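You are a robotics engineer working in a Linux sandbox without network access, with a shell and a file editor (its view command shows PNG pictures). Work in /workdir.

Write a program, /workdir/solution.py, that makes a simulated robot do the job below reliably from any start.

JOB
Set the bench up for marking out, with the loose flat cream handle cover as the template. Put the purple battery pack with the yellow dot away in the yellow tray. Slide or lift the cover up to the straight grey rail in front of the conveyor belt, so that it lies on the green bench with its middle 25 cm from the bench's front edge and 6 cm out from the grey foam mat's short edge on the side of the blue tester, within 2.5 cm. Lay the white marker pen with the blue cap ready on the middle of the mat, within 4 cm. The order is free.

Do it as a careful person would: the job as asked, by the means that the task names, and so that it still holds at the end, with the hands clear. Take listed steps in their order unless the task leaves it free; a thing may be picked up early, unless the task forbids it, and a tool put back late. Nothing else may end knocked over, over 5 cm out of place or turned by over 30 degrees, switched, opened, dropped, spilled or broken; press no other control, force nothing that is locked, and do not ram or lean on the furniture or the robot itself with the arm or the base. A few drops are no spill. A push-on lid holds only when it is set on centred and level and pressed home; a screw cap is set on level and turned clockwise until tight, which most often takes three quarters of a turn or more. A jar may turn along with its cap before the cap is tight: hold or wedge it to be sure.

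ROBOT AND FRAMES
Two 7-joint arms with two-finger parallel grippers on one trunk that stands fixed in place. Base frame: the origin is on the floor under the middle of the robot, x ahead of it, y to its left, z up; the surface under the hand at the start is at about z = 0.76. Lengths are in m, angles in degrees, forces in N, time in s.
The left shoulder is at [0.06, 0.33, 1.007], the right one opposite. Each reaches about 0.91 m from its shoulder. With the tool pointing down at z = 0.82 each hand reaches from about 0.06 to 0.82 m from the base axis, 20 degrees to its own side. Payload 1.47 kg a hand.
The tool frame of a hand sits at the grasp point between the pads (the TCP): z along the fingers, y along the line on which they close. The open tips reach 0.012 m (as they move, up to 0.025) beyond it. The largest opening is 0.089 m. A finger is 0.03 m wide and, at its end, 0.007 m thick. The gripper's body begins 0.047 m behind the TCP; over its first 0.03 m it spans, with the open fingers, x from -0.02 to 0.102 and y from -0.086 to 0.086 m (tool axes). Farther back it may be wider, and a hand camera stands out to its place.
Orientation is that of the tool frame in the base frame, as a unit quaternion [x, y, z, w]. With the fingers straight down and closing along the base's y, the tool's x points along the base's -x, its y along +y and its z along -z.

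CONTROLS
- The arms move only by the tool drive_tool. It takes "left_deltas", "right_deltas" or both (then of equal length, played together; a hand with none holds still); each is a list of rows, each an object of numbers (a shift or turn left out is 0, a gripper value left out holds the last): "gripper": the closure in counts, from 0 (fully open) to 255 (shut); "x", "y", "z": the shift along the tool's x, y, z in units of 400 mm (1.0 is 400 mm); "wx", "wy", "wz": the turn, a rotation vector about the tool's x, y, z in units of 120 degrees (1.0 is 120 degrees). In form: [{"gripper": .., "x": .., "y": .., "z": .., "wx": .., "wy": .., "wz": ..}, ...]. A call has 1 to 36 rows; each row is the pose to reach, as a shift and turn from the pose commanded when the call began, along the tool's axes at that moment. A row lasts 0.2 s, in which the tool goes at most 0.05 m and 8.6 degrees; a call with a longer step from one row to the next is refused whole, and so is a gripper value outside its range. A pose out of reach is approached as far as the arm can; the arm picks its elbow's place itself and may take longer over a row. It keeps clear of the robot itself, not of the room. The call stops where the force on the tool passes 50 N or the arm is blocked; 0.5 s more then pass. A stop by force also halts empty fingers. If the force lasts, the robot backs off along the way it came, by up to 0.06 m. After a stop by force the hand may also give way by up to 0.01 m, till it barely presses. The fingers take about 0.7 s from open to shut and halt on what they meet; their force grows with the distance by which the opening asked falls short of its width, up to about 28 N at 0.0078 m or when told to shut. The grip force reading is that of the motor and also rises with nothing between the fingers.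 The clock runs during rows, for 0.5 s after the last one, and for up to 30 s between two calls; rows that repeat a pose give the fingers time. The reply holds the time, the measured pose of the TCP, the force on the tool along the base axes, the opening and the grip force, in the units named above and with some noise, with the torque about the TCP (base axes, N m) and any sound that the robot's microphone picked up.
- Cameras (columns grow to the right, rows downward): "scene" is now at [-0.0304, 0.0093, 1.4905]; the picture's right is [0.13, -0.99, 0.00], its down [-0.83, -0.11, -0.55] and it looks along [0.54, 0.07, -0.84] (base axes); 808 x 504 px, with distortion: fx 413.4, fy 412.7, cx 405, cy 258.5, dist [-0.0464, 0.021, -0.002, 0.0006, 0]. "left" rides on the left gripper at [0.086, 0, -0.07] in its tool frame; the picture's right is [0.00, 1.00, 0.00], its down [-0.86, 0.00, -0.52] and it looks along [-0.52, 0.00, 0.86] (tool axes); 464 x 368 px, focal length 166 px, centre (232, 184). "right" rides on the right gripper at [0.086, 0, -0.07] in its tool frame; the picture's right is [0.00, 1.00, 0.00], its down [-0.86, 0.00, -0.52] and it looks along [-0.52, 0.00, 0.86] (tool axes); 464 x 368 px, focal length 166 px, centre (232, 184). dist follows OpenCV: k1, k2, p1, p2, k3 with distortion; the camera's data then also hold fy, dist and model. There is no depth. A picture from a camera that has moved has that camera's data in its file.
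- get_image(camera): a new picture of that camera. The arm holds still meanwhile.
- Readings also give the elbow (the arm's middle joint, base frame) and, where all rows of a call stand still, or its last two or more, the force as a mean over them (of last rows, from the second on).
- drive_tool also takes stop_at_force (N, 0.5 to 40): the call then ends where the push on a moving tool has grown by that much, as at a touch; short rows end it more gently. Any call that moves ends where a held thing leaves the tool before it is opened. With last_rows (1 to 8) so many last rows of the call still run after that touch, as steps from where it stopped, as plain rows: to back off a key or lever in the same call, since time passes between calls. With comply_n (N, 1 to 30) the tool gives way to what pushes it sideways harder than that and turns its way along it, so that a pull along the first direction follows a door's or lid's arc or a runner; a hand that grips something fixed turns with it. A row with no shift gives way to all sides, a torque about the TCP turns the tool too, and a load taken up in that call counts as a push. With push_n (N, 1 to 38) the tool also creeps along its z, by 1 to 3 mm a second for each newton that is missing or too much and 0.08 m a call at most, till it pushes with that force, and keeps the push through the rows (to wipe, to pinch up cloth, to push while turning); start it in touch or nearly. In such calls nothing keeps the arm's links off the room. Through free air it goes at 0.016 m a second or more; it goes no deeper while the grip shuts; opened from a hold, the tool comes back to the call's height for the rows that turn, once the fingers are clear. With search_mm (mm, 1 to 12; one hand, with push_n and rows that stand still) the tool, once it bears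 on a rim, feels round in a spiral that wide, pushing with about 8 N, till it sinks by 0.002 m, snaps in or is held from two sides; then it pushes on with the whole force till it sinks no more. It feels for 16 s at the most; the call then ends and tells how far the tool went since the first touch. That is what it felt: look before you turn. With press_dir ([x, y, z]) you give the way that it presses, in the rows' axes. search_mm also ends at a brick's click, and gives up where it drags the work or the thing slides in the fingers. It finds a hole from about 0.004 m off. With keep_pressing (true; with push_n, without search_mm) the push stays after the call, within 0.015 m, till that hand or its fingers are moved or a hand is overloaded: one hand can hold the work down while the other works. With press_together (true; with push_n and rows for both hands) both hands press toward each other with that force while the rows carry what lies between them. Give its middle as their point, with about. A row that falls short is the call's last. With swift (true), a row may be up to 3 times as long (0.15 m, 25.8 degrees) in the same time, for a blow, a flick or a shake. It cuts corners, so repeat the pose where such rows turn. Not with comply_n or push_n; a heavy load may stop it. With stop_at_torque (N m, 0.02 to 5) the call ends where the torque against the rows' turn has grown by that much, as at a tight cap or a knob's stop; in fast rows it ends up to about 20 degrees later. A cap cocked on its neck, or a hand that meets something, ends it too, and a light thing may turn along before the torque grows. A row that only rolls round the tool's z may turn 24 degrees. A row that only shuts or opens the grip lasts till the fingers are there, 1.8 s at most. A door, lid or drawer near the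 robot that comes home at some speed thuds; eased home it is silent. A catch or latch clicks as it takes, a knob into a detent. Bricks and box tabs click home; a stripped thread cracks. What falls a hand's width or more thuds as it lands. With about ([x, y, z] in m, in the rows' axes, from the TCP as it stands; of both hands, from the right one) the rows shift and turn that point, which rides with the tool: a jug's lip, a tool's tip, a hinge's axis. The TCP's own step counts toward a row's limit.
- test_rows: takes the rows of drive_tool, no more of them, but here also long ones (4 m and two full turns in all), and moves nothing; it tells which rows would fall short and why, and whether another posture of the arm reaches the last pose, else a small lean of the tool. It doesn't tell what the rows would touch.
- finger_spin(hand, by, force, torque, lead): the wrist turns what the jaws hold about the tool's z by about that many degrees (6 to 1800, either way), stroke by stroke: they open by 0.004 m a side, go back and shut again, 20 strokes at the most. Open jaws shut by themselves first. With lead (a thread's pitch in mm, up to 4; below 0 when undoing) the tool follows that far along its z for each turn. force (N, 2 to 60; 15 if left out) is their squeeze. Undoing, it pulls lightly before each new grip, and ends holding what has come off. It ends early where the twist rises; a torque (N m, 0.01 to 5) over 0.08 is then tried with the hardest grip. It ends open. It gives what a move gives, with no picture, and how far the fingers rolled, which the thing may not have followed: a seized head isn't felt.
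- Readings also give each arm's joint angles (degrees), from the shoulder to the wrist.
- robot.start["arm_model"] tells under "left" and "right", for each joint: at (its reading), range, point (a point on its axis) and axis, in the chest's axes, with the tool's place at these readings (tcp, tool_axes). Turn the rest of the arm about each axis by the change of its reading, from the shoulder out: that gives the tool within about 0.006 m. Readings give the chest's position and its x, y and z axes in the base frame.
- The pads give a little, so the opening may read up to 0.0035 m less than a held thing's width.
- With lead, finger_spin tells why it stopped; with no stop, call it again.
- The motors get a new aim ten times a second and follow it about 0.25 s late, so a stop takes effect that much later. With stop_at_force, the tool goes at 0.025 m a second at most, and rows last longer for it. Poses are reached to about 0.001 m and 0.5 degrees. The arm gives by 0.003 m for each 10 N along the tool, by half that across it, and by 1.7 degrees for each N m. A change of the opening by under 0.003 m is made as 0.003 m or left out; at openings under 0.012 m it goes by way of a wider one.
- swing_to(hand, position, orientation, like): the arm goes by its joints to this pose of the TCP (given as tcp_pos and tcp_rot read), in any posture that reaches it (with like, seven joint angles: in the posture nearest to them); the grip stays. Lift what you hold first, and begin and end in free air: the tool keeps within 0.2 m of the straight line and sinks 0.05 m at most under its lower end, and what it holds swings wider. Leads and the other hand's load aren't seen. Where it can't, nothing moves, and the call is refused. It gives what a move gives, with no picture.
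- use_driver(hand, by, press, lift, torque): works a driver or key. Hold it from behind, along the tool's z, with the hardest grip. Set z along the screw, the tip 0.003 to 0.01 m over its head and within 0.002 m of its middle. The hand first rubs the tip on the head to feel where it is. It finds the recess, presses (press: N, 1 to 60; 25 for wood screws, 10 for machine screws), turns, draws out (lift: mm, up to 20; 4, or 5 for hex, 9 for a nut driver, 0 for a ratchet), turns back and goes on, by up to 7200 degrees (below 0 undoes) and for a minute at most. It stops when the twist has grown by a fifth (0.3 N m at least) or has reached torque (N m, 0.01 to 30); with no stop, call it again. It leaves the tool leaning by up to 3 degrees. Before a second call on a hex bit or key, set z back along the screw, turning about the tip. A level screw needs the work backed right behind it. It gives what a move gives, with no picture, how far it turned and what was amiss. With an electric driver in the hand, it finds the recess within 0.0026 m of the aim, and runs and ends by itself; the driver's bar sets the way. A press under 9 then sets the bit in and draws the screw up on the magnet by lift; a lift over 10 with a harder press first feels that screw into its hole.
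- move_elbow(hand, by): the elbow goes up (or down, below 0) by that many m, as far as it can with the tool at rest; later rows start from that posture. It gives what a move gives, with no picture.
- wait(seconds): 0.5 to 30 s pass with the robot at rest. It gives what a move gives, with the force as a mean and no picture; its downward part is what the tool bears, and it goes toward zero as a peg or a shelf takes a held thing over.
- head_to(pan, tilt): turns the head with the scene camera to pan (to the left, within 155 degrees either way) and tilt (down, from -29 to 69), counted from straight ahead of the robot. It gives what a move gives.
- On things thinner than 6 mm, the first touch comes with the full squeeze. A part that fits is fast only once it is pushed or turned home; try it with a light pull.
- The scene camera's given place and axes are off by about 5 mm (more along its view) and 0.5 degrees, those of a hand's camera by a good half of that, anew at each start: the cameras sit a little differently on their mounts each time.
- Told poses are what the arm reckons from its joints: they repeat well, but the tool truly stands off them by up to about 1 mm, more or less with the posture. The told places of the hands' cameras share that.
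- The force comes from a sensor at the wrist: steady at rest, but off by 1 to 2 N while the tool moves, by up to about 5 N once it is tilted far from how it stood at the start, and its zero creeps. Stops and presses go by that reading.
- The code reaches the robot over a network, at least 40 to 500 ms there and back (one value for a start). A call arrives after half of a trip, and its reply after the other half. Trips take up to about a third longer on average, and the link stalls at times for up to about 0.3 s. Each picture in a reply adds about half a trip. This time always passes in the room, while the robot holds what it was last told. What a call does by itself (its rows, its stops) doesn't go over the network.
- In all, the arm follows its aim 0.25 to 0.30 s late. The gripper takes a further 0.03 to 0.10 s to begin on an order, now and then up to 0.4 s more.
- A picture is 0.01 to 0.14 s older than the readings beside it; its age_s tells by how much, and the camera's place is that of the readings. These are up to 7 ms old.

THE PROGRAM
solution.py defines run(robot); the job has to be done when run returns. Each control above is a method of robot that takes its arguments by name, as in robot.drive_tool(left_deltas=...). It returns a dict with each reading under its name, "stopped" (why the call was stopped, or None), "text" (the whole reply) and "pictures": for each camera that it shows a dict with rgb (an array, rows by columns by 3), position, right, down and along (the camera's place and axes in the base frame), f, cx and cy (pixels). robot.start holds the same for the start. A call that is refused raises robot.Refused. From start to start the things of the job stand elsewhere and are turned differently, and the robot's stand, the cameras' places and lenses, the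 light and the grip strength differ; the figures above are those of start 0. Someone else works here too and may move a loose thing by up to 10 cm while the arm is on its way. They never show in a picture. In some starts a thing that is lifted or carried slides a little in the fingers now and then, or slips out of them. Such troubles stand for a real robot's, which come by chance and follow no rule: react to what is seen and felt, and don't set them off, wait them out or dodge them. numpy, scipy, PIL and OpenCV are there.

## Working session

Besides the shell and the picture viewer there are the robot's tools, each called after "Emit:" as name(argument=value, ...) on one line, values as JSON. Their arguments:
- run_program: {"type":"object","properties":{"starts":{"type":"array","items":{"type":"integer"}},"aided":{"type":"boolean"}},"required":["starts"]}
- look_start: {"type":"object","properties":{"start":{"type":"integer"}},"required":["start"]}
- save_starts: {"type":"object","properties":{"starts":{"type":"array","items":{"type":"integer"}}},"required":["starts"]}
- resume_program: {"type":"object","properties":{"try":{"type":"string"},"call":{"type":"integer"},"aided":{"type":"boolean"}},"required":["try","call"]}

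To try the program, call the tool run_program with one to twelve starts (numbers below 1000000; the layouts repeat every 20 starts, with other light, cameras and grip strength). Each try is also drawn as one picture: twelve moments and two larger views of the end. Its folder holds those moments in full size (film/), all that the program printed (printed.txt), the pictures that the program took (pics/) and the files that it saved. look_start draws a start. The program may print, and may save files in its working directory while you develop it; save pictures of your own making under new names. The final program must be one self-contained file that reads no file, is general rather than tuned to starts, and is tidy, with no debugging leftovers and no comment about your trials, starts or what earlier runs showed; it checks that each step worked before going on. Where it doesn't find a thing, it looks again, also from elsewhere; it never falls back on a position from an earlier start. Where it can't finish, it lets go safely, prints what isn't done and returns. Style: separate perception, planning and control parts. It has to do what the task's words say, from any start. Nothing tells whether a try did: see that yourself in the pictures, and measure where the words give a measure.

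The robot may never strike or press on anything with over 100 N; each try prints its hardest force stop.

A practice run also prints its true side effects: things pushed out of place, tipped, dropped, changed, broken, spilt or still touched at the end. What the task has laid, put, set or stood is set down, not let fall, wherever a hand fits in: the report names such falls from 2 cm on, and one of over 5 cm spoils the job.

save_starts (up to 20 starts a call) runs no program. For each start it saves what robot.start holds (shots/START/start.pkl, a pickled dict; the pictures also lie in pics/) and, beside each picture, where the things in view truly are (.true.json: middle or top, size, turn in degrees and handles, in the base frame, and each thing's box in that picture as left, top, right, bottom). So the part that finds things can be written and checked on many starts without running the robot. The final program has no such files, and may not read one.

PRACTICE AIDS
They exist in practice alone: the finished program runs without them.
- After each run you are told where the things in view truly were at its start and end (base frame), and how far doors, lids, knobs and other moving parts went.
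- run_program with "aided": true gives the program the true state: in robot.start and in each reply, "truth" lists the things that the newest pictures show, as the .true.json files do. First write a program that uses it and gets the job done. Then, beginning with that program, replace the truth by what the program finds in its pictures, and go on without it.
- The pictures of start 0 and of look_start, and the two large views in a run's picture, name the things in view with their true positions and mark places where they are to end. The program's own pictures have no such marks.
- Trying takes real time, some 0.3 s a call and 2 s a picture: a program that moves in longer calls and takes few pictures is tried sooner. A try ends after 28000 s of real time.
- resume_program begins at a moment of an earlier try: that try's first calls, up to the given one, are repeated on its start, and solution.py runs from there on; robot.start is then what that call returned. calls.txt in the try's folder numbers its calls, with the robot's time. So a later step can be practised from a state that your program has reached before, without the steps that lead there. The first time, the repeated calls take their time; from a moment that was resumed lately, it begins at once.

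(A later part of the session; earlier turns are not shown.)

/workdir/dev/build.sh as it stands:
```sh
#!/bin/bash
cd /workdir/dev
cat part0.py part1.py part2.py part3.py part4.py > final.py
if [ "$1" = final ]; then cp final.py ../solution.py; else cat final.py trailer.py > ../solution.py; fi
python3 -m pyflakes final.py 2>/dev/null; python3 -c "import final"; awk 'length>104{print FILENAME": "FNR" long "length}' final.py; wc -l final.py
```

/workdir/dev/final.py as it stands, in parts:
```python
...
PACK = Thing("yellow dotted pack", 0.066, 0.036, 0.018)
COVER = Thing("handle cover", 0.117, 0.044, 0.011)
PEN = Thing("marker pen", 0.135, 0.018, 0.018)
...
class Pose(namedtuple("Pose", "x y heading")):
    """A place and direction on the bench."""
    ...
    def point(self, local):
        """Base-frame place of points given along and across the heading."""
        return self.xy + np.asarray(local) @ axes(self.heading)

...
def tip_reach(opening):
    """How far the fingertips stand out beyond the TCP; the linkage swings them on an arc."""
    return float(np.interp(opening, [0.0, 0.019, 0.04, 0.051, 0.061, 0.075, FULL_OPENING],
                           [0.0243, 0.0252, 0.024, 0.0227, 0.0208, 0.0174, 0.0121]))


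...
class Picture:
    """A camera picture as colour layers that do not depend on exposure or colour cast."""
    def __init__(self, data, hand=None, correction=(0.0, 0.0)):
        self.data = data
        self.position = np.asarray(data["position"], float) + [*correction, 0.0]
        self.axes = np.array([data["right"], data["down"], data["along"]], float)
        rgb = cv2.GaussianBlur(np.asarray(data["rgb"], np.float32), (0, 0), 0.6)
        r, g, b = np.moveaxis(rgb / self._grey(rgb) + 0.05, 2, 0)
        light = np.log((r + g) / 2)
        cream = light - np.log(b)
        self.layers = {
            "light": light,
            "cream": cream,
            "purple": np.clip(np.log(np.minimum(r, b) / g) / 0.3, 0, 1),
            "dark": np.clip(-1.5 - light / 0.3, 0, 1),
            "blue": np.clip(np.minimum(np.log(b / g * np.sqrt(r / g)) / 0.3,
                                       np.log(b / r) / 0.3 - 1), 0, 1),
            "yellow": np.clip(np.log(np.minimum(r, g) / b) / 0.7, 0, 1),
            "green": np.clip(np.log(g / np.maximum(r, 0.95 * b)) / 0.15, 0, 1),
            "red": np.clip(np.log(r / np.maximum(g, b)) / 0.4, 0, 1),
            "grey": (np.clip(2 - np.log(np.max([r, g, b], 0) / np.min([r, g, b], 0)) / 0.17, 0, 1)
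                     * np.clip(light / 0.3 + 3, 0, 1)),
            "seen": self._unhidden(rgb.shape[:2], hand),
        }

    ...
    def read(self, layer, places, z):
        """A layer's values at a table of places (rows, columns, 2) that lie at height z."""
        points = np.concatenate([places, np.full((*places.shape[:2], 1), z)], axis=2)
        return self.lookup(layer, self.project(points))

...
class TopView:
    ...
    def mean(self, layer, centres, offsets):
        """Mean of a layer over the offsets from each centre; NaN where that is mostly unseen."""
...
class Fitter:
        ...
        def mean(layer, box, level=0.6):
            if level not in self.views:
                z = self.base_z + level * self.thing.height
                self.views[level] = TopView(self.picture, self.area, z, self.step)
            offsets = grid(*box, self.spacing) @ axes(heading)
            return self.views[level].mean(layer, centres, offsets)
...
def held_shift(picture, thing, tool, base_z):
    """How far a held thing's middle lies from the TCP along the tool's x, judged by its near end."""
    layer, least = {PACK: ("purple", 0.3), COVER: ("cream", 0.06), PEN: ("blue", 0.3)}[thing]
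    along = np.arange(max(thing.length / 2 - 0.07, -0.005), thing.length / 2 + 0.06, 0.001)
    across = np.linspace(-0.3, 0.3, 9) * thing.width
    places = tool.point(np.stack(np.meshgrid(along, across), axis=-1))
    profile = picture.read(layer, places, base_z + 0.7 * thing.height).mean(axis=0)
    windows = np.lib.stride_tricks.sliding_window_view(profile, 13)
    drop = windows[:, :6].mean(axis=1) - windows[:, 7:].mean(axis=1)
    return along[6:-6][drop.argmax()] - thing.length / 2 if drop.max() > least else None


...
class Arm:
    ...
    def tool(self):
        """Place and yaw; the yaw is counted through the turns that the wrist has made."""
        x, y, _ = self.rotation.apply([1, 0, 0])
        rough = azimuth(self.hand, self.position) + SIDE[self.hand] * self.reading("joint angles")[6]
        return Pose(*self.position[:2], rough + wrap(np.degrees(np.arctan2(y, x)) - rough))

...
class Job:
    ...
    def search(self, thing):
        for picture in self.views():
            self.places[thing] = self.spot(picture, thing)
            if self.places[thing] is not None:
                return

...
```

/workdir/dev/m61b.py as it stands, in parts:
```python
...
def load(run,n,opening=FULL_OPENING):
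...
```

View /workdir/dev/o.png

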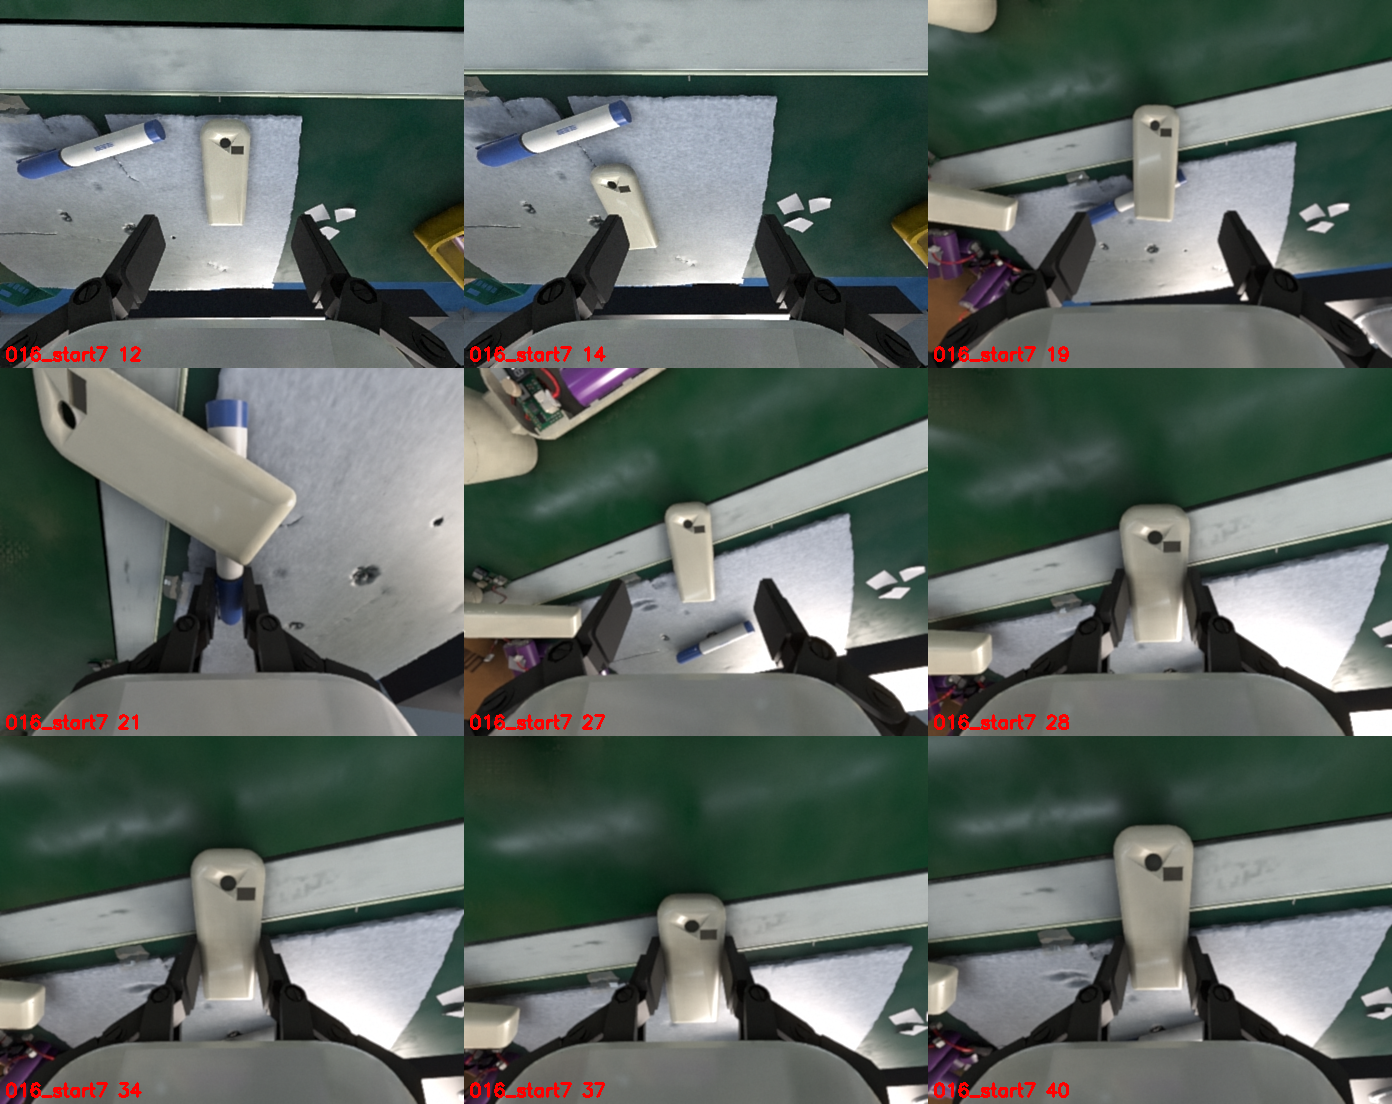

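```bash
cd /workdir/dev && cat > ev7.py <<'E'
import glob,pickle,re,sys
from final import *
rows=[]
for d in sorted(glob.glob('../runs/0*')):
    try: L=open(d+'/printed.txt').read().splitlines()
    except: continue
    plan=None
    for i,l in enumerate(L):
        if 'PLAN' in l: plan=l
        if 'held_shift' in l and plan and 'handle cover' in plan:
            m=re.search(r'pic (\d+) (\w+)',L[i-1])
            if not m: continue
            q=pickle.load(open(f'{d}/q{int(m.group(1)):02d}_{m.group(2)}.pkl','rb')); h=q['cam']; s=q['state']
            pos=np.array(s[h+'_tcp_pos']); R=Rotation.from_quat(s[h+'_tcp_rot']); w=s[h+'_width']
            P=Picture(q['pic'],(pos,R,w)); x,y,_=R.apply([1,0,0]); tool=Pose(*pos[:2],np.degrees(np.arctan2(y,x)))
            base=pos[2]-0.0015-tip_reach(0.044)
            c,g=P.layers['cream'],P.layers['green']
            out=[]
            for lay in (c,c*(1-g),np.maximum(c-g,-0.05), c*(1-g)-0.05*g):
                P.layers['t']=lay.astype(np.float32)
                along=np.arange(-0.005,0.1185,0.001); across=np.linspace(-0.3,0.3,9)*0.044
                pr=P.read('t',tool.point(np.stack(np.meshgrid(along,across),axis=-1)),base+0.0077).mean(0)
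                W=np.lib.stride_tricks.sliding_window_view(pr,13); dr=W[:,:6].mean(1)-W[:,7:].mean(1)
                k=dr.argmax(); rest=dr[np.abs(np.arange(len(dr))-k)>12].max()
                out.append('%4.0f %.2f/%.2f'%((along[6:-6][k]-0.0585)*1000,dr[k],rest))
            pl=re.search(r"', (?:np.float64\()?([-0-9.e]+)",plan).group(1); fl=re.search(r"\), (\d+), ",plan) or re.search(r", (0|180), ",plan)
            print(d[8:],m.group(1),'plan %3.0f f%s'%(float(pl)*1000,fl.group(1)),'z %.3f'%base,' | '.join(out))
E
python3 ev7.py
```

```text
006_start0 16 plan -25 f0 z 0.765   27 0.11/0.03 |   27 0.11/0.03 |   27 0.12/0.03 |   27 0.11/0.03
006_start3 14 plan   0 f0 z 0.766    4 0.18/0.04 |    4 0.18/0.04 |    4 0.18/0.04 |    4 0.18/0.04
007_start26 13 plan   0 f0 z 0.765    8 0.17/0.03 |    8 0.16/0.03 |    8 0.19/0.03 |    8 0.17/0.03
007_start28 13 plan   0 f0 z 0.765    8 0.11/0.06 |    8 0.11/0.06 |    8 0.14/0.06 |    8 0.11/0.06
007_start29 13 plan   0 f0 z 0.767    5 0.17/0.02 |    5 0.17/0.02 |    5 0.18/0.02 |    5 0.17/0.02
007_start31 13 plan   0 f0 z 0.765   14 0.08/0.06 |    4 0.08/0.03 |    4 0.15/0.03 |    4 0.11/0.04
007_start32 13 plan   0 f0 z 0.765    6 0.10/0.03 |    6 0.10/0.03 |    6 0.13/0.03 |    6 0.10/0.03
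007_start33 9 plan   0 f0 z 0.765    3 0.13/0.03 |    3 0.13/0.03 |    3 0.16/0.03 |    3 0.13/0.03
007_start35 13 plan   0 f0 z 0.765    3 0.21/0.05 |    3 0.21/0.05 |    2 0.15/0.05 |    3 0.21/0.05
008_start25 13 plan   0 f0 z 0.765    4 0.11/0.01 |    4 0.11/0.01 |    4 0.16/0.01 |    4 0.12/0.01
008_start33 15 plan   0 f0 z 0.765    2 0.15/0.02 |    2 0.14/0.02 |    2 0.17/0.02 |    2 0.15/0.02
008_start41 13 plan   0 f0 z 0.765    6 0.14/0.03 |    6 0.14/0.03 |    6 0.14/0.03 |    6 0.14/0.03
008_start42 13 plan   0 f0 z 0.766    4 0.13/0.06 |    4 0.12/0.06 |    5 0.15/0.06 |    4 0.13/0.06
008_start44 13 plan   0 f0 z 0.766    4 0.18/0.05 |    4 0.18/0.04 |    4 0.17/0.03 |    4 0.18/0.03
008_start47 13 plan   0 f0 z 0.765    6 0.20/0.05 |    5 0.17/0.04 |    5 0.17/0.05 |    5 0.18/0.04
008_start50 13 plan   0 f0 z 0.766    4 0.17/0.04 |    4 0.17/0.06 |    4 0.19/0.03 |    4 0.18/0.03
008_start54 13 plan   0 f0 z 0.766    8 0.11/0.02 |    8 0.11/0.02 |    8 0.14/0.01 |    8 0.12/0.02
008_start56 13 plan   0 f0 z 0.765    4 0.17/0.04 |    4 0.17/0.02 |    5 0.20/0.02 |    4 0.17/0.03
008_start56 16 plan   0 f0 z 0.765    4 0.17/0.03 |    4 0.17/0.02 |    4 0.19/0.02 |    4 0.17/0.02
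008_start57 13 plan   0 f0 z 0.766    4 0.12/0.06 |    4 0.12/0.06 |    4 0.12/0.06 |    4 0.12/0.06
016_start0 19 plan -24 f0 z 0.765   27 0.11/0.02 |   27 0.11/0.02 |   27 0.12/0.02 |   27 0.11/0.02
016_start0 22 plan -24 f0 z 0.765   27 0.11/0.04 |   27 0.11/0.04 |   27 0.14/0.04 |   27 0.11/0.04
016_start1 13 plan   0 f0 z 0.766    2 0.11/0.02 |    2 0.11/0.02 |    2 0.15/0.01 |    2 0.12/0.01
016_start1 16 plan   0 f180 z 0.765   -2 0.16/0.04 |   -2 0.16/0.01 |   -2 0.17/0.01 |   -2 0.16/0.01
016_start10 27 plan   0 f0 z 0.765    4 0.18/0.08 |    4 0.17/0.08 |    4 0.20/0.03 |    4 0.18/0.06
016_start14 13 plan   0 f0 z 0.765    5 0.12/0.03 |    5 0.12/0.03 |    5 0.15/0.03 |    5 0.13/0.03
016_start16 13 plan   0 f0 z 0.765    6 0.20/0.03 |    6 0.19/0.03 |    6 0.21/0.03 |    6 0.20/0.03
016_start2 22 plan   0 f0 z 0.765    4 0.12/0.01 |    4 0.12/0.01 |    4 0.15/0.01 |    4 0.13/0.01
016_start25 20 plan   0 f0 z 0.765    4 0.11/0.01 |    4 0.11/0.01 |    4 0.16/0.01 |    4 0.12/0.01
016_start3 20 plan   0 f0 z 0.765    6 0.13/0.04 |    6 0.13/0.04 |    6 0.14/0.04 |    6 0.13/0.04
016_start33 19 plan   0 f0 z 0.765    2 0.15/0.07 |    2 0.15/0.06 |    2 0.15/0.03 |    2 0.15/0.05
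016_start4 16 plan   0 f0 z 0.765    5 0.18/0.04 |    5 0.18/0.04 |    5 0.17/0.03 |    5 0.18/0.04
016_start4 19 plan   0 f0 z 0.766    4 0.15/0.03 |    4 0.15/0.03 |    4 0.18/0.03 |    4 0.17/0.03
016_start4 22 plan   0 f0 z 0.760    1 0.17/0.01 |   -1 0.16/0.04 |   -1 0.19/0.05 |   -1 0.18/0.05
016_start57 24 plan   0 f0 z 0.765    5 0.12/0.06 |    5 0.12/0.06 |    5 0.12/0.06 |    5 0.12/0.06
016_start7 18 plan   0 f0 z 0.765    4 0.19/0.11 |    4 0.19/0.11 |    4 0.16/0.07 |    4 0.19/0.11
016_start7 28 plan   0 f180 z 0.765    6 0.05/0.05 |    4 0.08/0.01 |    4 0.13/0.01 |    4 0.13/0.01
016_start7 31 plan   0 f180 z 0.765    8 0.05/0.03 |    5 0.07/0.01 |    4 0.11/0.01 |    5 0.12/0.01
016_start7 34 plan  12 f180 z 0.765   18 0.05/0.04 |   16 0.07/0.01 |   15 0.12/0.02 |   16 0.12/0.01
016_start7 37 plan -12 f180 z 0.760   -4 0.06/0.05 |   -8 0.08/0.01 |   -8 0.12/0.01 |   -8 0.13/0.01
016_start7 40 plan  24 f180 z 0.765   27 0.08/0.07 |   26 0.11/0.01 |   25 0.16/0.01 |   26 0.15/0.01
```

```bash
cd /workdir/dev && python3 - <<'E'
p=open('part1.py').read()
def sub(a,b):
    global p
    assert p.count(a)==1,(a,p.count(a))
    p=p.replace(a,b)
sub('''        cream = light - np.log(b)
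''','''        cream = light - np.log(b)
        green = np.clip(np.log(g / np.maximum(r, 0.95 * b)) / 0.15, 0, 1)
''')
sub('''            "cream": cream,
''','''            "cream": cream,
            "cream, not green": np.maximum(cream - green, -0.05),
''')
sub('''            "green": np.clip(np.log(g / np.maximum(r, 0.95 * b)) / 0.15, 0, 1),
''','''            "green": green,
''')
sub('''    layer, least = {PACK: ("purple", 0.3), COVER: ("cream", 0.06), PEN: ("blue", 0.3)}[thing]
''','''    marks = {PACK: ("purple", 0.3), COVER: ("cream, not green", 0.06), PEN: ("blue", 0.3)}
    layer, least = marks[thing]
''')
open('part1.py','w').write(p)
E
./build.sh final && cmp final.py ../solution.py && grep -c '_ST\|pickle' ../solution.py
```

```text
1213 final.py
0
```

Emit:
run_program(starts=[81,82,84,85,86,87,89,90,93,94,97,98])

```text
start 81: the program ran to its end; ended at 192 s after 119 calls; force stops 0; side effects: none; picture: runs/017_start81/film.png
truly, at the start (base frame, m): yellow dotted pack middle [0.368, 0.218, 0.774], turned 162.0 degrees; returns tray top [0.481, -0.209, 0.762], turned -144.0 degrees; handle cover middle [0.434, 0.317, 0.771], turned -90.0 degrees; rail right of the mat top [0.595, 0.015, 0.76], turned -90.0 degrees; marker pen middle [0.516, 0.161, 0.774], turned 53.0 degrees; foam mat top [0.47, 0.24, 0.765], turned -90.0 degrees; right flap of the carton of battery packs middle [0.472, 0.514, 0.922], turned to 170.1 degrees (shut 0.0, open 170.0); backing paper middle [0.473, -0.008, 0.761], its own corners [[0.457, -0.019, 0.76], [0.473, -0.027, 0.76], [0.487, 0.002, 0.768], [0.472, 0.011, 0.763]], 100% lying open; backing paper middle [0.504, -0.023, 0.761], its own corners [[0.49, -0.018, 0.76], [0.499, -0.037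, 0.76], [0.516, -0.027, 0.767], [0.509, -0.009, 0.76]], 100% lying open; battery pack middle [0.492, 0.488, 0.793], turned 170.0 degrees; backing paper middle [0.504, 0.012, 0.761], its own corners [[0.506, 0.027, 0.76], [0.488, 0.014, 0.76], [0.502, -0.002, 0.767], [0.519, 0.009, 0.76]], 100% lying open; battery pack middle [0.445, 0.479, 0.769], turned -117.0 degrees; returns tray middle [0.481, -0.209, 0.775], turned -144.0 degrees; battery pack middle [0.456, 0.604, 0.885], turned -78.0 degrees; battery pack middle [0.448, 0.526, 0.788], turned -90.0 degrees; red dotted pack middle [0.457, -0.255, 0.773], turned -61.0 degrees
truly, at the end (base frame, m): yellow dotted pack middle [0.517, -0.172, 0.773], turned 126.0 degrees; returns tray top [0.481, -0.209, 0.762], turned -144.0 degrees; handle cover middle [0.602, -0.022, 0.766], turned 180.0 degrees; rail right of the mat top [0.595, 0.015, 0.76], turned -90.0 degrees; marker pen middle [0.468, 0.246, 0.774], turned 52.0 degrees; foam mat top [0.47, 0.24, 0.765], turned -90.0 degrees; right flap of the carton of battery packs middle [0.472, 0.514, 0.922], turned to 170.1 degrees (shut 0.0, open 170.0); battery pack middle [0.456, 0.604, 0.885], turned -78.0 degrees; near flap of the carton of battery packs middle [0.283, 0.681, 0.963], turned to 92.0 degrees (shut 0.0, open 120.0); battery pack middle [0.49, 0.641, 0.886], turned 123.0 degrees; battery pack middle [0.52, 0.608, 0.874], turned -67.0 degrees; battery pack middle [0.546, 0.639, 0.894], turned -2.0 degrees; battery pack middle [0.408, 0.643, 0.855], turned 60.0 degrees; gauge vane middle [0.475, -0.7, 0.894], turned to 0.0 degrees (shut 0.0, open 360.0); battery pack middle [0.386, 0.634, 0.837], turned 38.0 degrees; battery pack middle [0.458,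 0.668, 0.854], turned 74.0 degrees
truly, parts that move: right flap of the carton of battery packs turns from 0 (shut) to 170 (open) degrees: 170.1 at the start, 170.1 to 170.1 on the way, 170.1 at the end; tester power switch turns from 0 (shut) to 24 (open) degrees: -0 at the start, -0 to -0 on the way, -0 at the end; near flap of the carton of battery packs turns from 0 (shut) to 120 (open) degrees: 92 at the start, 92 to 92 on the way, 92 at the end; gauge vane turns from 0 (shut) to 360 (open) degrees: 0 at the start, 0 to 0 on the way, 0 at the end; charger power switch turns from 0 (shut) to 24 (open) degrees: -0 at the start, -0 to -0 on the way, -0 at the end; test button slides from 0 (shut) to 4 (open) mm: -0 at the start, -0 to -0 on the way, -0 at the end; fan button slides from 0 (shut) to 1 (open) mm: -0 at the start, -0 to -0 on the way, -0 at the end
handle cover: the fingers did not close on it as planned
handle cover: it is not seen where it was expected
handle cover: the left arm was stopped: stopped in row 10 (left hand): the held thing left the tool; the commanded pose is now the measured one
Done: the pack is in the tray, the cover at the rail and the pen on the mat.

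start 82: the program ran to its end; ended at 131 s after 85 calls; force stops 0; side effects: none; picture: runs/017_start82/film.png
truly, at the start (base frame, m): yellow dotted pack middle [0.46, 0.078, 0.774], turned 171.0 degrees; returns tray top [0.547, -0.209, 0.762], turned -151.0 degrees; handle cover middle [0.433, 0.16, 0.771], turned -90.0 degrees; rail right of the mat top [0.645, 0.015, 0.76], turned -90.0 degrees; marker pen middle [0.436, 0.315, 0.774], turned -133.0 degrees; foam mat top [0.52, 0.24, 0.765], turned -90.0 degrees; right flap of the carton of battery packs middle [0.522, 0.514, 0.922], turned to 170.1 degrees (shut 0.0, open 170.0); battery pack middle [0.542, 0.488, 0.793], turned 170.0 degrees; battery pack middle [0.495, 0.479, 0.769], turned -117.0 degrees; red dotted pack middle [0.517, -0.252, 0.773], turned -68.0 degrees; backing paper middle [0.523, -0.008, 0.761], its own corners [[0.507, -0.019, 0.76], [0.523, -0.027, 0.76], [0.537, 0.002, 0.768], [0.522, 0.011, 0.763]], 100% lying open; returns tray middle [0.547, -0.209, 0.775], turned -151.0 degrees; battery pack middle [0.506, 0.604, 0.885], turned -78.0 degrees; battery pack middle [0.498, 0.526, 0.788], turned -90.0 degrees; backing paper middle [0.554, -0.023, 0.761], its own corners [[0.54, -0.018, 0.76], [0.549, -0.037, 0.76], [0.566, -0.027, 0.767], [0.559, -0.009, 0.76]], 100% lying open; tester power switch middle [0.573, -0.293, 0.807], turned to -0.0 degrees (shut 0.0, open 24.0)
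truly, at the end (base frame, m): yellow dotted pack middle [0.586, -0.176, 0.773], turned 118.0 degrees; returns tray top [0.547, -0.209, 0.762], turned -151.0 degrees; handle cover middle [0.65, -0.02, 0.766], turned 179.0 degrees; rail right of the mat top [0.645, 0.015, 0.76], turned -90.0 degrees; marker pen middle [0.516, 0.244, 0.774], turned -134.0 degrees; foam mat top [0.52, 0.24, 0.765], turned -90.0 degrees; right flap of the carton of battery packs middle [0.522, 0.514, 0.922], turned to 170.1 degrees (shut 0.0, open 170.0); near flap of the carton of battery packs middle [0.333, 0.681, 0.963], turned to 92.0 degrees (shut 0.0, open 120.0); battery pack middle [0.506, 0.604, 0.885], turned -78.0 degrees; battery pack middle [0.54, 0.641, 0.886], turned 123.0 degrees; battery pack middle [0.458, 0.643, 0.855], turned 60.0 degrees; battery pack middle [0.57, 0.608, 0.874], turned -67.0 degrees; battery pack middle [0.371, 0.652, 0.851], turned 87.0 degrees; battery pack middle [0.436, 0.634, 0.837], turned 38.0 degrees; gauge vane middle [0.525, -0.7, 0.894], turned to 0.0 degrees (shut 0.0, open 360.0); battery pack middle [0.401, 0.702, 0.874], turned 31.0 degrees
truly, parts that move: right flap of the carton of battery packs turns from 0 (shut) to 170 (open) degrees: 170.1 at the start, 170.1 to 170.1 on the way, 170.1 at the end; tester power switch turns from 0 (shut) to 24 (open) degrees: -0 at the start, -0 to -0 on the way, -0 at the end; near flap of the carton of battery packs turns from 0 (shut) to 120 (open) degrees: 92 at the start, 92 to 92 on the way, 92 at the end; test button slides from 0 (shut) to 4 (open) mm: -0 at the start, -0 to -0 on the way, -0 at the end; gauge vane turns from 0 (shut) to 360 (open) degrees: 0 at the start, 0 to 0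 on the way, 0 at the end; charger power switch turns from 0 (shut) to 24 (open) degrees: -0 at the start, -0 to -0 on the way, -0 at the end; fan button slides from 0 (shut) to 1 (open) mm: -0 at the start, -0 to -0 on the way, -0 at the end
Done: the pack is in the tray, the cover at the rail and the pen on the mat.

start 84: the program ran to its end; ended at 204 s after 110 calls; force stops 0; side effects: none; picture: runs/017_start84/film.png
truly, at the start (base frame, m): yellow dotted pack middle [0.433, -0.018, 0.774], turned 167.0 degrees; returns tray top [0.462, -0.284, 0.762], turned -87.0 degrees; handle cover middle [0.599, 0.082, 0.771], turned -90.0 degrees; rail right of the mat top [0.645, -0.085, 0.76], turned -90.0 degrees; marker pen middle [0.532, 0.284, 0.774], turned -178.0 degrees; foam mat top [0.52, 0.14, 0.765], turned -90.0 degrees; right flap of the carton of battery packs middle [0.522, 0.414, 0.922], turned to 170.1 degrees (shut 0.0, open 170.0); battery pack middle [0.542, 0.388, 0.793], turned 170.0 degrees; battery pack middle [0.495, 0.379, 0.769], turned -117.0 degrees; battery pack middle [0.498, 0.426, 0.788], turned -90.0 degrees; battery pack middle [0.506, 0.504, 0.885], turned -78.0 degrees; returns tray middle [0.462, -0.284, 0.775], turned -87.0 degrees; battery pack middle [0.529, 0.418, 0.769], turned 82.0 degrees; backing paper middle [0.523, -0.108, 0.761], its own corners [[0.507, -0.119, 0.76], [0.523, -0.127, 0.76], [0.537, -0.098, 0.768], [0.522, -0.089, 0.763]], 100% lying open; battery pack middle [0.57, 0.508, 0.874], turned -67.0 degrees; battery pack middle [0.609, 0.416, 0.787], turned -108.0 degrees
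truly, at the end (base frame, m): yellow dotted pack middle [0.45, -0.235, 0.773], turned -177.0 degrees; returns tray top [0.462, -0.284, 0.762], turned -87.0 degrees; handle cover middle [0.65, -0.113, 0.766], turned 1.0 degrees; rail right of the mat top [0.645, -0.085, 0.76], turned -90.0 degrees; marker pen middle [0.52, 0.147, 0.774], turned -178.0 degrees; foam mat top [0.52, 0.14, 0.765], turned -90.0 degrees; near flap of the carton of battery packs middle [0.333, 0.581, 0.963], turned to 92.0 degrees (shut 0.0, open 120.0); right flap of the carton of battery packs middle [0.522, 0.414, 0.922], turned to 170.1 degrees (shut 0.0, open 170.0); battery pack middle [0.506, 0.504, 0.885], turned -78.0 degrees; battery pack middle [0.54, 0.541, 0.886], turned 123.0 degrees; battery pack middle [0.401, 0.602, 0.874], turned 31.0 degrees; battery pack middle [0.458, 0.543, 0.855], turned 60.0 degrees; battery pack middle [0.474, 0.602, 0.867], turned -178.0 degrees; battery pack middle [0.371, 0.552, 0.851], turned 87.0 degrees; battery pack middle [0.436, 0.534, 0.837], turned 38.0 degrees; battery pack middle [0.372, 0.523, 0.84], turned -79.0 degrees
truly, parts that move: right flap of the carton of battery packs turns from 0 (shut) to 170 (open) degrees: 170.1 at the start, 170.1 to 170.1 on the way, 170.1 at the end; tester power switch turns from 0 (shut) to 24 (open) degrees: -0 at the start, -0 to -0 on the way, -0 at the end; near flap of the carton of battery packs turns from 0 (shut) to 120 (open) degrees: 92 at the start, 92 to 92 on the way, 92 at the end; test button slides from 0 (shut) to 4 (open) mm: -0 at the start, -0 to -0 on the way, -0 at the end; charger power switch turns from 0 (shut) to 24 (open) degrees: -0 at the start, -0 to -0 on the way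, -0 at the end
handle cover: the fingers did not close on it as planned
handle cover: it is not seen where it was expected
Done: the pack is in the tray, the cover at the rail and the pen on the mat.

start 85: the program ran to its end; ended at 156 s after 96 calls; force stops 0; side effects: none; picture: runs/017_start85/film.png
truly, at the start (base frame, m): yellow dotted pack middle [0.56, 0.127, 0.774], turned -127.0 degrees; returns tray top [0.462, -0.236, 0.762], turned -130.0 degrees; handle cover middle [0.4, 0.204, 0.771], turned -90.0 degrees; rail right of the mat top [0.595, 0.015, 0.76], turned -90.0 degrees; marker pen middle [0.56, 0.27, 0.774], turned -90.0 degrees; foam mat top [0.47, 0.24, 0.765], turned -90.0 degrees; right flap of the carton of battery packs middle [0.472, 0.514, 0.922], turned to 170.1 degrees (shut 0.0, open 170.0); backing paper middle [0.504, -0.022, 0.761], its own corners [[0.49, -0.018, 0.76], [0.499, -0.036, 0.76], [0.516, -0.027, 0.767], [0.509, -0.008, 0.76]], 100% lying open; backing paper middle [0.473, -0.008, 0.761], its own corners [[0.457, -0.019, 0.76], [0.473, -0.027, 0.76], [0.487, 0.002, 0.768], [0.472, 0.011, 0.763]], 100% lying open; returns tray middle [0.462, -0.236, 0.775], turned -130.0 degrees; backing paper middle [0.504, 0.012, 0.761], its own corners [[0.506, 0.027, 0.76], [0.488, 0.014, 0.76], [0.502, -0.002, 0.767], [0.519, 0.01, 0.76]], 100% lying open; tester power switch middle [0.523, -0.293, 0.807], turned to -0.0 degrees (shut 0.0, open 24.0); red dotted pack middle [0.45, -0.287, 0.773], turned -47.0 degrees; battery pack middle [0.492, 0.488, 0.793], turned 170.0 degrees; test button middle [0.526, -0.375, 0.809], slid to -0.0 (shut 0.0, open 0.004); battery pack middle [0.445, 0.479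, 0.769], turned -117.0 degrees
truly, at the end (base frame, m): yellow dotted pack middle [0.485, -0.19, 0.773], turned 140.0 degrees; returns tray top [0.462, -0.236, 0.762], turned -130.0 degrees; handle cover middle [0.599, -0.014, 0.766], turned 180.0 degrees; rail right of the mat top [0.595, 0.015, 0.76], turned -90.0 degrees; marker pen middle [0.476, 0.248, 0.774], turned -90.0 degrees; foam mat top [0.47, 0.24, 0.765], turned -90.0 degrees; right flap of the carton of battery packs middle [0.472, 0.514, 0.922], turned to 170.1 degrees (shut 0.0, open 170.0); battery pack middle [0.456, 0.604, 0.885], turned -78.0 degrees; near flap of the carton of battery packs middle [0.283, 0.682, 0.963], turned to 92.0 degrees (shut 0.0, open 120.0); battery pack middle [0.49, 0.641, 0.886], turned 123.0 degrees; battery pack middle [0.52, 0.608, 0.874], turned -67.0 degrees; battery pack middle [0.546, 0.64, 0.894], turned -2.0 degrees; battery pack middle [0.408, 0.644, 0.855], turned 60.0 degrees; gauge vane middle [0.475, -0.7, 0.894], turned to 0.0 degrees (shut 0.0, open 360.0); battery pack middle [0.385, 0.634, 0.837], turned 38.0 degrees; battery pack middle [0.458, 0.668, 0.854], turned 74.0 degrees
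truly, parts that move: right flap of the carton of battery packs turns from 0 (shut) to 170 (open) degrees: 170.1 at the start, 170.1 to 170.1 on the way, 170.1 at the end; tester power switch turns from 0 (shut) to 24 (open) degrees: -0 at the start, -0 to -0 on the way, -0 at the end; test button slides from 0 (shut) to 4 (open) mm: -0 at the start, -0 to -0 on the way, -0 at the end; near flap of the carton of battery packs turns from 0 (shut) to 120 (open) degrees: 92 at the start, 92 to 92 on the way, 92 at the end; gauge vane turns from 0 (shut) to 360 (open) degrees: 0 at the start, 0 to 0 on the way, 0 at the end; charger power switch turns from 0 (shut) to 24 (open) degrees: -0 at the start, -0 to -0 on the way, -0 at the end; fan button slides from 0 (shut) to 1 (open) mm: -0 at the start, -0 to -0 on the way, -0 at the end
marker pen: the fingers did not close on it as planned
Done: the pack is in the tray, the cover at the rail and the pen on the mat.

start 86: the program ran to its end; ended at 131 s after 83 calls; force stops 0; side effects: none; picture: runs/017_start86/film.png
truly, at the start (base frame, m): yellow dotted pack middle [0.461, 0.026, 0.774], turned -85.0 degrees; returns tray top [0.437, -0.266, 0.762], turned 24.0 degrees; handle cover middle [0.484, 0.22, 0.771], turned -90.0 degrees; rail right of the mat top [0.595, -0.035, 0.76], turned -90.0 degrees; marker pen middle [0.378, 0.086, 0.774], turned 85.0 degrees; foam mat top [0.47, 0.19, 0.765], turned -90.0 degrees; right flap of the carton of battery packs middle [0.472, 0.464, 0.922], turned to 170.1 degrees (shut 0.0, open 170.0); red dotted pack middle [0.471, -0.226, 0.773], turned 107.0 degrees; returns tray middle [0.437, -0.266, 0.775], turned 24.0 degrees; tester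 power switch middle [0.523, -0.343, 0.807], turned to -0.0 degrees (shut 0.0, open 24.0); plug of the red dotted pack middle [0.383, -0.266, 0.766], turned 124.0 degrees; battery plug middle [0.534, 0.542, 0.903], turned 56.0 degrees; battery pack middle [0.492, 0.438, 0.793], turned 170.0 degrees; battery pack middle [0.559, 0.466, 0.787], turned -108.0 degrees; backing paper middle [0.504, -0.073, 0.761], its own corners [[0.49, -0.068, 0.76], [0.499, -0.087, 0.76], [0.516, -0.077, 0.767], [0.509, -0.059, 0.76]], 100% lying open; battery plug middle [0.463, 0.457, 0.797], turned 142.0 degrees
truly, at the end (base frame, m): yellow dotted pack middle [0.405, -0.294, 0.773], turned -66.0 degrees; returns tray top [0.437, -0.266, 0.762], turned 24.0 degrees; handle cover middle [0.598, -0.07, 0.766], turned -180.0 degrees; rail right of the mat top [0.595, -0.035, 0.76], turned -90.0 degrees; marker pen middle [0.475, 0.194, 0.774], turned 85.0 degrees; foam mat top [0.47, 0.19, 0.765], turned -90.0 degrees; right flap of the carton of battery packs middle [0.472, 0.464, 0.922], turned to 170.1 degrees (shut 0.0, open 170.0); battery pack middle [0.456, 0.554, 0.885], turned -78.0 degrees; near flap of the carton of battery packs middle [0.283, 0.631, 0.963], turned to 92.0 degrees (shut 0.0, open 120.0); battery pack middle [0.49, 0.591, 0.886], turned 123.0 degrees; battery pack middle [0.52, 0.558, 0.874], turned -67.0 degrees; battery pack middle [0.546, 0.589, 0.894], turned -2.0 degrees; battery pack middle [0.408, 0.593, 0.855], turned 60.0 degrees; battery pack middle [0.458, 0.618, 0.854], turned 74.0 degrees; battery pack middle [0.424, 0.652, 0.867], turned -178.0 degrees; battery pack middle [0.386, 0.584, 0.837], turned 38.0 degrees
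truly, parts that move: right flap of the carton of battery packs turns from 0 (shut) to 170 (open) degrees: 170.1 at the start, 170.1 to 170.1 on the way, 170.1 at the end; tester power switch turns from 0 (shut) to 24 (open) degrees: -0 at the start, -0 to -0 on the way, -0 at the end; test button slides from 0 (shut) to 4 (open) mm: -0 at the start, -0 to -0 on the way, -0 at the end; near flap of the carton of battery packs turns from 0 (shut) to 120 (open) degrees: 92 at the start, 92 to 92 on the way, 92 at the end; charger power switch turns from 0 (shut) to 24 (open) degrees: -0 at the start, -0 to -0 on the way, -0 at the end; gauge vane turns from 0 (shut) to 360 (open) degrees: 0 at the start, 0 to 0 on the way, 0 at the end; fan button slides from 0 (shut) to 1 (open) mm: -0 at the start, -0 to -0 on the way, -0 at the end
Done: the pack is in the tray, the cover at the rail and the pen on the mat.

start 87: the program ran to its end; ended at 143 s after 81 calls; force stops 0; side effects: none; picture: runs/017_start87/film.png
truly, at the start (base frame, m): yellow dotted pack middle [0.385, 0.2, 0.774], turned -31.0 degrees; returns tray top [0.456, -0.28, 0.762], turned -129.0 degrees; handle cover middle [0.554, 0.072, 0.771], turned -90.0 degrees; rail right of the mat top [0.595, -0.035, 0.76], turned -90.0 degrees; marker pen middle [0.587, 0.191, 0.774], turned 106.0 degrees; foam mat top [0.47, 0.19, 0.765], turned -90.0 degrees; right flap of the carton of battery packs middle [0.472, 0.464, 0.922], turned to 170.1 degrees (shut 0.0, open 170.0); returns tray middle [0.456, -0.28, 0.775], turned -129.0 degrees; backing paper middle [0.473, -0.058, 0.761], its own corners [[0.457, -0.069, 0.76], [0.473, -0.077, 0.76], [0.487, -0.048, 0.768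], [0.472, -0.039, 0.763]], 100% lying open; backing paper middle [0.504, -0.073, 0.761], its own corners [[0.49, -0.068, 0.76], [0.499, -0.087, 0.76], [0.516, -0.077, 0.767], [0.509, -0.059, 0.76]], 100% lying open; backing paper middle [0.504, -0.038, 0.761], its own corners [[0.506, -0.023, 0.76], [0.488, -0.036, 0.76], [0.502, -0.052, 0.767], [0.519, -0.041, 0.76]], 100% lying open; tester power switch middle [0.523, -0.343, 0.807], turned to -0.0 degrees (shut 0.0, open 24.0); red dotted pack middle [0.444, -0.331, 0.773], turned -46.0 degrees; battery pack middle [0.492, 0.438, 0.793], turned 170.0 degrees; battery pack middle [0.456, 0.554, 0.885], turned -78.0 degrees; test button middle [0.526, -0.425, 0.809], slid to -0.0 (shut 0.0, open 0.004)
truly, at the end (base frame, m): yellow dotted pack middle [0.479, -0.237, 0.773], turned 141.0 degrees; returns tray top [0.456, -0.28, 0.762], turned -129.0 degrees; handle cover middle [0.601, -0.069, 0.766], turned 0.0 degrees; rail right of the mat top [0.595, -0.035, 0.76], turned -90.0 degrees; marker pen middle [0.473, 0.189, 0.774], turned 105.0 degrees; foam mat top [0.47, 0.19, 0.765], turned -90.0 degrees; right flap of the carton of battery packs middle [0.472, 0.464, 0.922], turned to 170.1 degrees (shut 0.0, open 170.0); battery pack middle [0.456, 0.554, 0.885], turned -78.0 degrees; near flap of the carton of battery packs middle [0.283, 0.631, 0.963], turned to 92.0 degrees (shut 0.0, open 120.0); battery pack middle [0.49, 0.591, 0.886], turned 123.0 degrees; battery pack middle [0.52, 0.558, 0.874], turned -67.0 degrees; battery pack middle [0.546, 0.589, 0.894], turned -2.0 degrees; battery pack middle [0.408, 0.593, 0.855], turned 60.0 degrees; battery pack middle [0.458, 0.618, 0.854], turned 74.0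 degrees; battery pack middle [0.424, 0.652, 0.867], turned -178.0 degrees; battery pack middle [0.386, 0.584, 0.837], turned 38.0 degrees
truly, parts that move: right flap of the carton of battery packs turns from 0 (shut) to 170 (open) degrees: 170.1 at the start, 170.1 to 170.1 on the way, 170.1 at the end; tester power switch turns from 0 (shut) to 24 (open) degrees: -0 at the start, -0 to -0 on the way, -0 at the end; test button slides from 0 (shut) to 4 (open) mm: -0 at the start, -0 to -0 on the way, -0 at the end; near flap of the carton of battery packs turns from 0 (shut) to 120 (open) degrees: 92 at the start, 92 to 92 on the way, 92 at the end; charger power switch turns from 0 (shut) to 24 (open) degrees: -0 at the start, -0 to -0 on the way, -0 at the end; gauge vane turns from 0 (shut) to 360 (open) degrees: 0 at the start, 0 to 0 on the way, 0 at the end
Done: the pack is in the tray, the cover at the rail and the pen on the mat.

start 89: the program ran to its end; ended at 130 s after 81 calls; force stops 0; side effects: none; picture: runs/017_start89/film.png
truly, at the start (base frame, m): yellow dotted pack middle [0.565, 0.035, 0.774], turned -20.0 degrees; returns tray top [0.522, -0.235, 0.762], turned 21.0 degrees; handle cover middle [0.447, 0.053, 0.771], turned -90.0 degrees; rail right of the mat top [0.595, -0.035, 0.76], turned -90.0 degrees; marker pen middle [0.415, 0.248, 0.774], turned -26.0 degrees; foam mat top [0.47, 0.19, 0.765], turned -90.0 degrees; tester power switch middle [0.523, -0.343, 0.807], turned to -0.0 degrees (shut 0.0, open 24.0); right flap of the carton of battery packs middle [0.472, 0.464, 0.922], turned to 170.1 degrees (shut 0.0, open 170.0); red dotted pack middle [0.558, -0.197, 0.773], turned 104.0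 degrees; returns tray middle [0.522, -0.235, 0.775], turned 21.0 degrees; test button middle [0.526, -0.425, 0.809], slid to -0.0 (shut 0.0, open 0.004); battery pack middle [0.492, 0.438, 0.793], turned 170.0 degrees; battery pack middle [0.445, 0.429, 0.769], turned -117.0 degrees; battery pack middle [0.448, 0.476, 0.788], turned -90.0 degrees; battery pack middle [0.559, 0.466, 0.787], turned -108.0 degrees; battery pack middle [0.48, 0.468, 0.769], turned 82.0 degrees
truly, at the end (base frame, m): yellow dotted pack middle [0.484, -0.261, 0.773], turned -70.0 degrees; returns tray top [0.522, -0.235, 0.762], turned 21.0 degrees; handle cover middle [0.598, -0.062, 0.766], turned 0.0 degrees; rail right of the mat top [0.595, -0.035, 0.76], turned -90.0 degrees; marker pen middle [0.477, 0.19, 0.774], turned -25.0 degrees; foam mat top [0.47, 0.19, 0.765], turned -90.0 degrees; right flap of the carton of battery packs middle [0.472, 0.464, 0.922], turned to 170.1 degrees (shut 0.0, open 170.0); battery pack middle [0.456, 0.554, 0.885], turned -78.0 degrees; near flap of the carton of battery packs middle [0.283, 0.631, 0.963], turned to 92.0 degrees (shut 0.0, open 120.0); battery pack middle [0.49, 0.591, 0.886], turned 123.0 degrees; battery pack middle [0.52, 0.558, 0.874], turned -67.0 degrees; battery pack middle [0.546, 0.589, 0.894], turned -2.0 degrees; battery pack middle [0.408, 0.593, 0.855], turned 60.0 degrees; battery pack middle [0.458, 0.618, 0.854], turned 74.0 degrees; battery pack middle [0.424, 0.652, 0.867], turned -178.0 degrees; battery pack middle [0.386, 0.584, 0.837], turned 38.0 degrees
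truly, parts that move: tester power switch turns from 0 (shut) to 24 (open) degrees: -0 at the start, -0 to -0 on the way, -0 at the end; right flap of the carton of battery packs turns from 0 (shut) to 170 (open) degrees: 170.1 at the start, 170.1 to 170.1 on the way, 170.1 at the end; test button slides from 0 (shut) to 4 (open) mm: -0 at the start, -0 to -0 on the way, -0 at the end; charger power switch turns from 0 (shut) to 24 (open) degrees: -0 at the start, -0 to -0 on the way, -0 at the end; near flap of the carton of battery packs turns from 0 (shut) to 120 (open) degrees: 92 at the start, 92 to 92 on the way, 92 at the end; gauge vane turns from 0 (shut) to 360 (open) degrees: 0 at the start, 0 to 0 on the way, 0 at the end
Done: the pack is in the tray, the cover at the rail and the pen on the mat.

start 90: the program ran to its end; ended at 154 s after 81 calls; force stops 0; side effects: none; picture: runs/017_start90/film.png
truly, at the start (base frame, m): yellow dotted pack middle [0.462, 0.076, 0.774], turned -63.0 degrees; returns tray top [0.566, -0.2, 0.762], turned 18.0 degrees; handle cover middle [0.57, 0.175, 0.771], turned -90.0 degrees; rail right of the mat top [0.645, 0.015, 0.76], turned -90.0 degrees; marker pen middle [0.574, 0.35, 0.774], turned -92.0 degrees; foam mat top [0.52, 0.24, 0.765], turned -90.0 degrees; backing paper middle [0.523, -0.008, 0.761], its own corners [[0.507, -0.019, 0.76], [0.523, -0.027, 0.76], [0.537, 0.002, 0.768], [0.522, 0.011, 0.763]], 100% lying open; backing paper middle [0.554, -0.022, 0.761], its own corners [[0.54, -0.018, 0.76], [0.549, -0.036, 0.76], [0.566, -0.027, 0.767], [0.559, -0.008, 0.76]], 100% lying open; right flap of the carton of battery packs middle [0.522, 0.514, 0.922], turned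 to 170.1 degrees (shut 0.0, open 170.0); returns tray middle [0.566, -0.2, 0.775], turned 18.0 degrees; red dotted pack middle [0.603, -0.163, 0.773], turned 101.0 degrees; backing paper middle [0.554, 0.012, 0.761], its own corners [[0.556, 0.027, 0.76], [0.538, 0.014, 0.76], [0.552, -0.002, 0.767], [0.569, 0.01, 0.76]], 100% lying open; tester power switch middle [0.573, -0.293, 0.807], turned to -0.0 degrees (shut 0.0, open 24.0); test button middle [0.576, -0.375, 0.809], slid to -0.0 (shut 0.0, open 0.004); battery pack middle [0.495, 0.479, 0.769], turned -117.0 degrees; battery pack middle [0.542, 0.488, 0.793], turned 170.0 degrees
truly, at the end (base frame, m): yellow dotted pack middle [0.524, -0.226, 0.773], turned -72.0 degrees; returns tray top [0.566, -0.2, 0.762], turned 18.0 degrees; handle cover middle [0.649, -0.022, 0.766], turned -180.0 degrees; rail right of the mat top [0.645, 0.015, 0.76], turned -90.0 degrees; marker pen middle [0.519, 0.244, 0.774], turned -91.0 degrees; foam mat top [0.52, 0.24, 0.765], turned -90.0 degrees; right flap of the carton of battery packs middle [0.522, 0.514, 0.922], turned to 170.1 degrees (shut 0.0, open 170.0); near flap of the carton of battery packs middle [0.333, 0.682, 0.963], turned to 92.0 degrees (shut 0.0, open 120.0); battery pack middle [0.506, 0.604, 0.885], turned -78.0 degrees; battery pack middle [0.54, 0.641, 0.886], turned 123.0 degrees; battery pack middle [0.458, 0.644, 0.855], turned 60.0 degrees; battery pack middle [0.57, 0.608, 0.874], turned -67.0 degrees; battery pack middle [0.371, 0.652, 0.851], turned 87.0 degrees; battery pack middle [0.435, 0.634, 0.837], turned 38.0 degrees; battery pack middle [0.596, 0.64, 0.894], turned -2.0 degrees; battery pack middle [0.401, 0.702, 0.874],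 turned 31.0 degrees
truly, parts that move: right flap of the carton of battery packs turns from 0 (shut) to 170 (open) degrees: 170.1 at the start, 170.1 to 170.1 on the way, 170.1 at the end; tester power switch turns from 0 (shut) to 24 (open) degrees: -0 at the start, -0 to -0 on the way, -0 at the end; test button slides from 0 (shut) to 4 (open) mm: -0 at the start, -0 to -0 on the way, -0 at the end; near flap of the carton of battery packs turns from 0 (shut) to 120 (open) degrees: 92 at the start, 92 to 92 on the way, 92 at the end; gauge vane turns from 0 (shut) to 360 (open) degrees: 0 at the start, 0 to 0 on the way, 0 at the end; charger power switch turns from 0 (shut) to 24 (open) degrees: -0 at the start, -0 to -0 on the way, -0 at the end; fan button slides from 0 (shut) to 1 (open) mm: -0 at the start, -0 to -0 on the way, -0 at the end
Done: the pack is in the tray, the cover at the rail and the pen on the mat.

start 93: the program ran to its end; ended at 179 s after 104 calls; force stops 0; side effects: none; picture: runs/017_start93/film.png
truly, at the start (base frame, m): yellow dotted pack middle [0.473, 0.163, 0.774], turned -124.0 degrees; returns tray top [0.39, -0.221, 0.762], turned -148.0 degrees; handle cover middle [0.419, 0.314, 0.771], turned -90.0 degrees; rail right of the mat top [0.545, 0.015, 0.76], turned -90.0 degrees; marker pen middle [0.326, 0.143, 0.774], turned 126.0 degrees; foam mat top [0.42, 0.24, 0.765], turned -90.0 degrees; right flap of the carton of battery packs middle [0.422, 0.514, 0.922], turned to 170.1 degrees (shut 0.0, open 170.0); battery pack middle [0.442, 0.488, 0.793], turned 170.0 degrees; battery pack middle [0.395, 0.479, 0.769], turned -117.0 degrees; battery plug middle [0.484, 0.592, 0.903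], turned 56.0 degrees; battery pack middle [0.398, 0.526, 0.788], turned -90.0 degrees; battery pack middle [0.508, 0.516, 0.787], turned -108.0 degrees; battery pack middle [0.429, 0.518, 0.769], turned 82.0 degrees; battery pack middle [0.47, 0.608, 0.874], turned -67.0 degrees; battery pack middle [0.499, 0.527, 0.769], turned -17.0 degrees; backing paper middle [0.423, -0.008, 0.761], its own corners [[0.407, -0.019, 0.76], [0.423, -0.027, 0.76], [0.437, 0.002, 0.768], [0.422, 0.011, 0.763]], 100% lying open
truly, at the end (base frame, m): yellow dotted pack middle [0.425, -0.187, 0.773], turned 122.0 degrees; returns tray top [0.39, -0.221, 0.762], turned -148.0 degrees; handle cover middle [0.551, -0.025, 0.766], turned -180.0 degrees; rail right of the mat top [0.545, 0.015, 0.76], turned -90.0 degrees; marker pen middle [0.426, 0.244, 0.774], turned 125.0 degrees; foam mat top [0.42, 0.24, 0.765], turned -90.0 degrees; right flap of the carton of battery packs middle [0.422, 0.514, 0.922], turned to 170.1 degrees (shut 0.0, open 170.0); battery pack middle [0.406, 0.604, 0.885], turned -78.0 degrees; battery pack middle [0.47, 0.608, 0.874], turned -67.0 degrees; battery pack middle [0.44, 0.641, 0.886], turned 123.0 degrees; battery pack middle [0.496, 0.64, 0.894], turned -2.0 degrees; battery pack middle [0.54, 0.62, 0.875], turned 53.0 degrees; far flap of the carton of battery packs middle [0.607, 0.674, 0.962], turned to 81.0 degrees (shut 0.0, open 120.0); gauge vane middle [0.425, -0.7, 0.894], turned to 0.0 degrees (shut 0.0, open 360.0); near flap of the carton of battery packs middle [0.233, 0.682, 0.963], turned to 92.0 degrees (shut 0.0, open 120.0); battery pack middle [0.358, 0.644, 0.855], turned 60.0 degrees
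truly, parts that move: right flap of the carton of battery packs turns from 0 (shut) to 170 (open) degrees: 170.1 at the start, 170.1 to 170.1 on the way, 170.1 at the end; tester power switch turns from 0 (shut) to 24 (open) degrees: -0 at the start, -0 to -0 on the way, -0 at the end; far flap of the carton of battery packs turns from 0 (shut) to 120 (open) degrees: 81 at the start, 81 to 81 on the way, 81 at the end; near flap of the carton of battery packs turns from 0 (shut) to 120 (open) degrees: 92 at the start, 92 to 92 on the way, 92 at the end; gauge vane turns from 0 (shut) to 360 (open) degrees: 0 at the start, 0 to 0 on the way, 0 at the end; charger power switch turns from 0 (shut) to 24 (open) degrees: -0 at the start, -0 to -0 on the way, -0 at the end; test button slides from 0 (shut) to 4 (open) mm: -0 at the start, -0 to -0 on the way, -0 at the end; fan button slides from 0 (shut) to 1 (open) mm: -0 at the start, -0 to -0 on the way, -0 at the end
handle cover: the fingers did not close on it as planned
handle cover: it is not seen where it was expected
Done: the pack is in the tray, the cover at the rail and the pen on the mat.

start 94: the program ran to its end; ended at 152 s after 91 calls; force stops 0; side effects: none; picture: runs/017_start94/film.png
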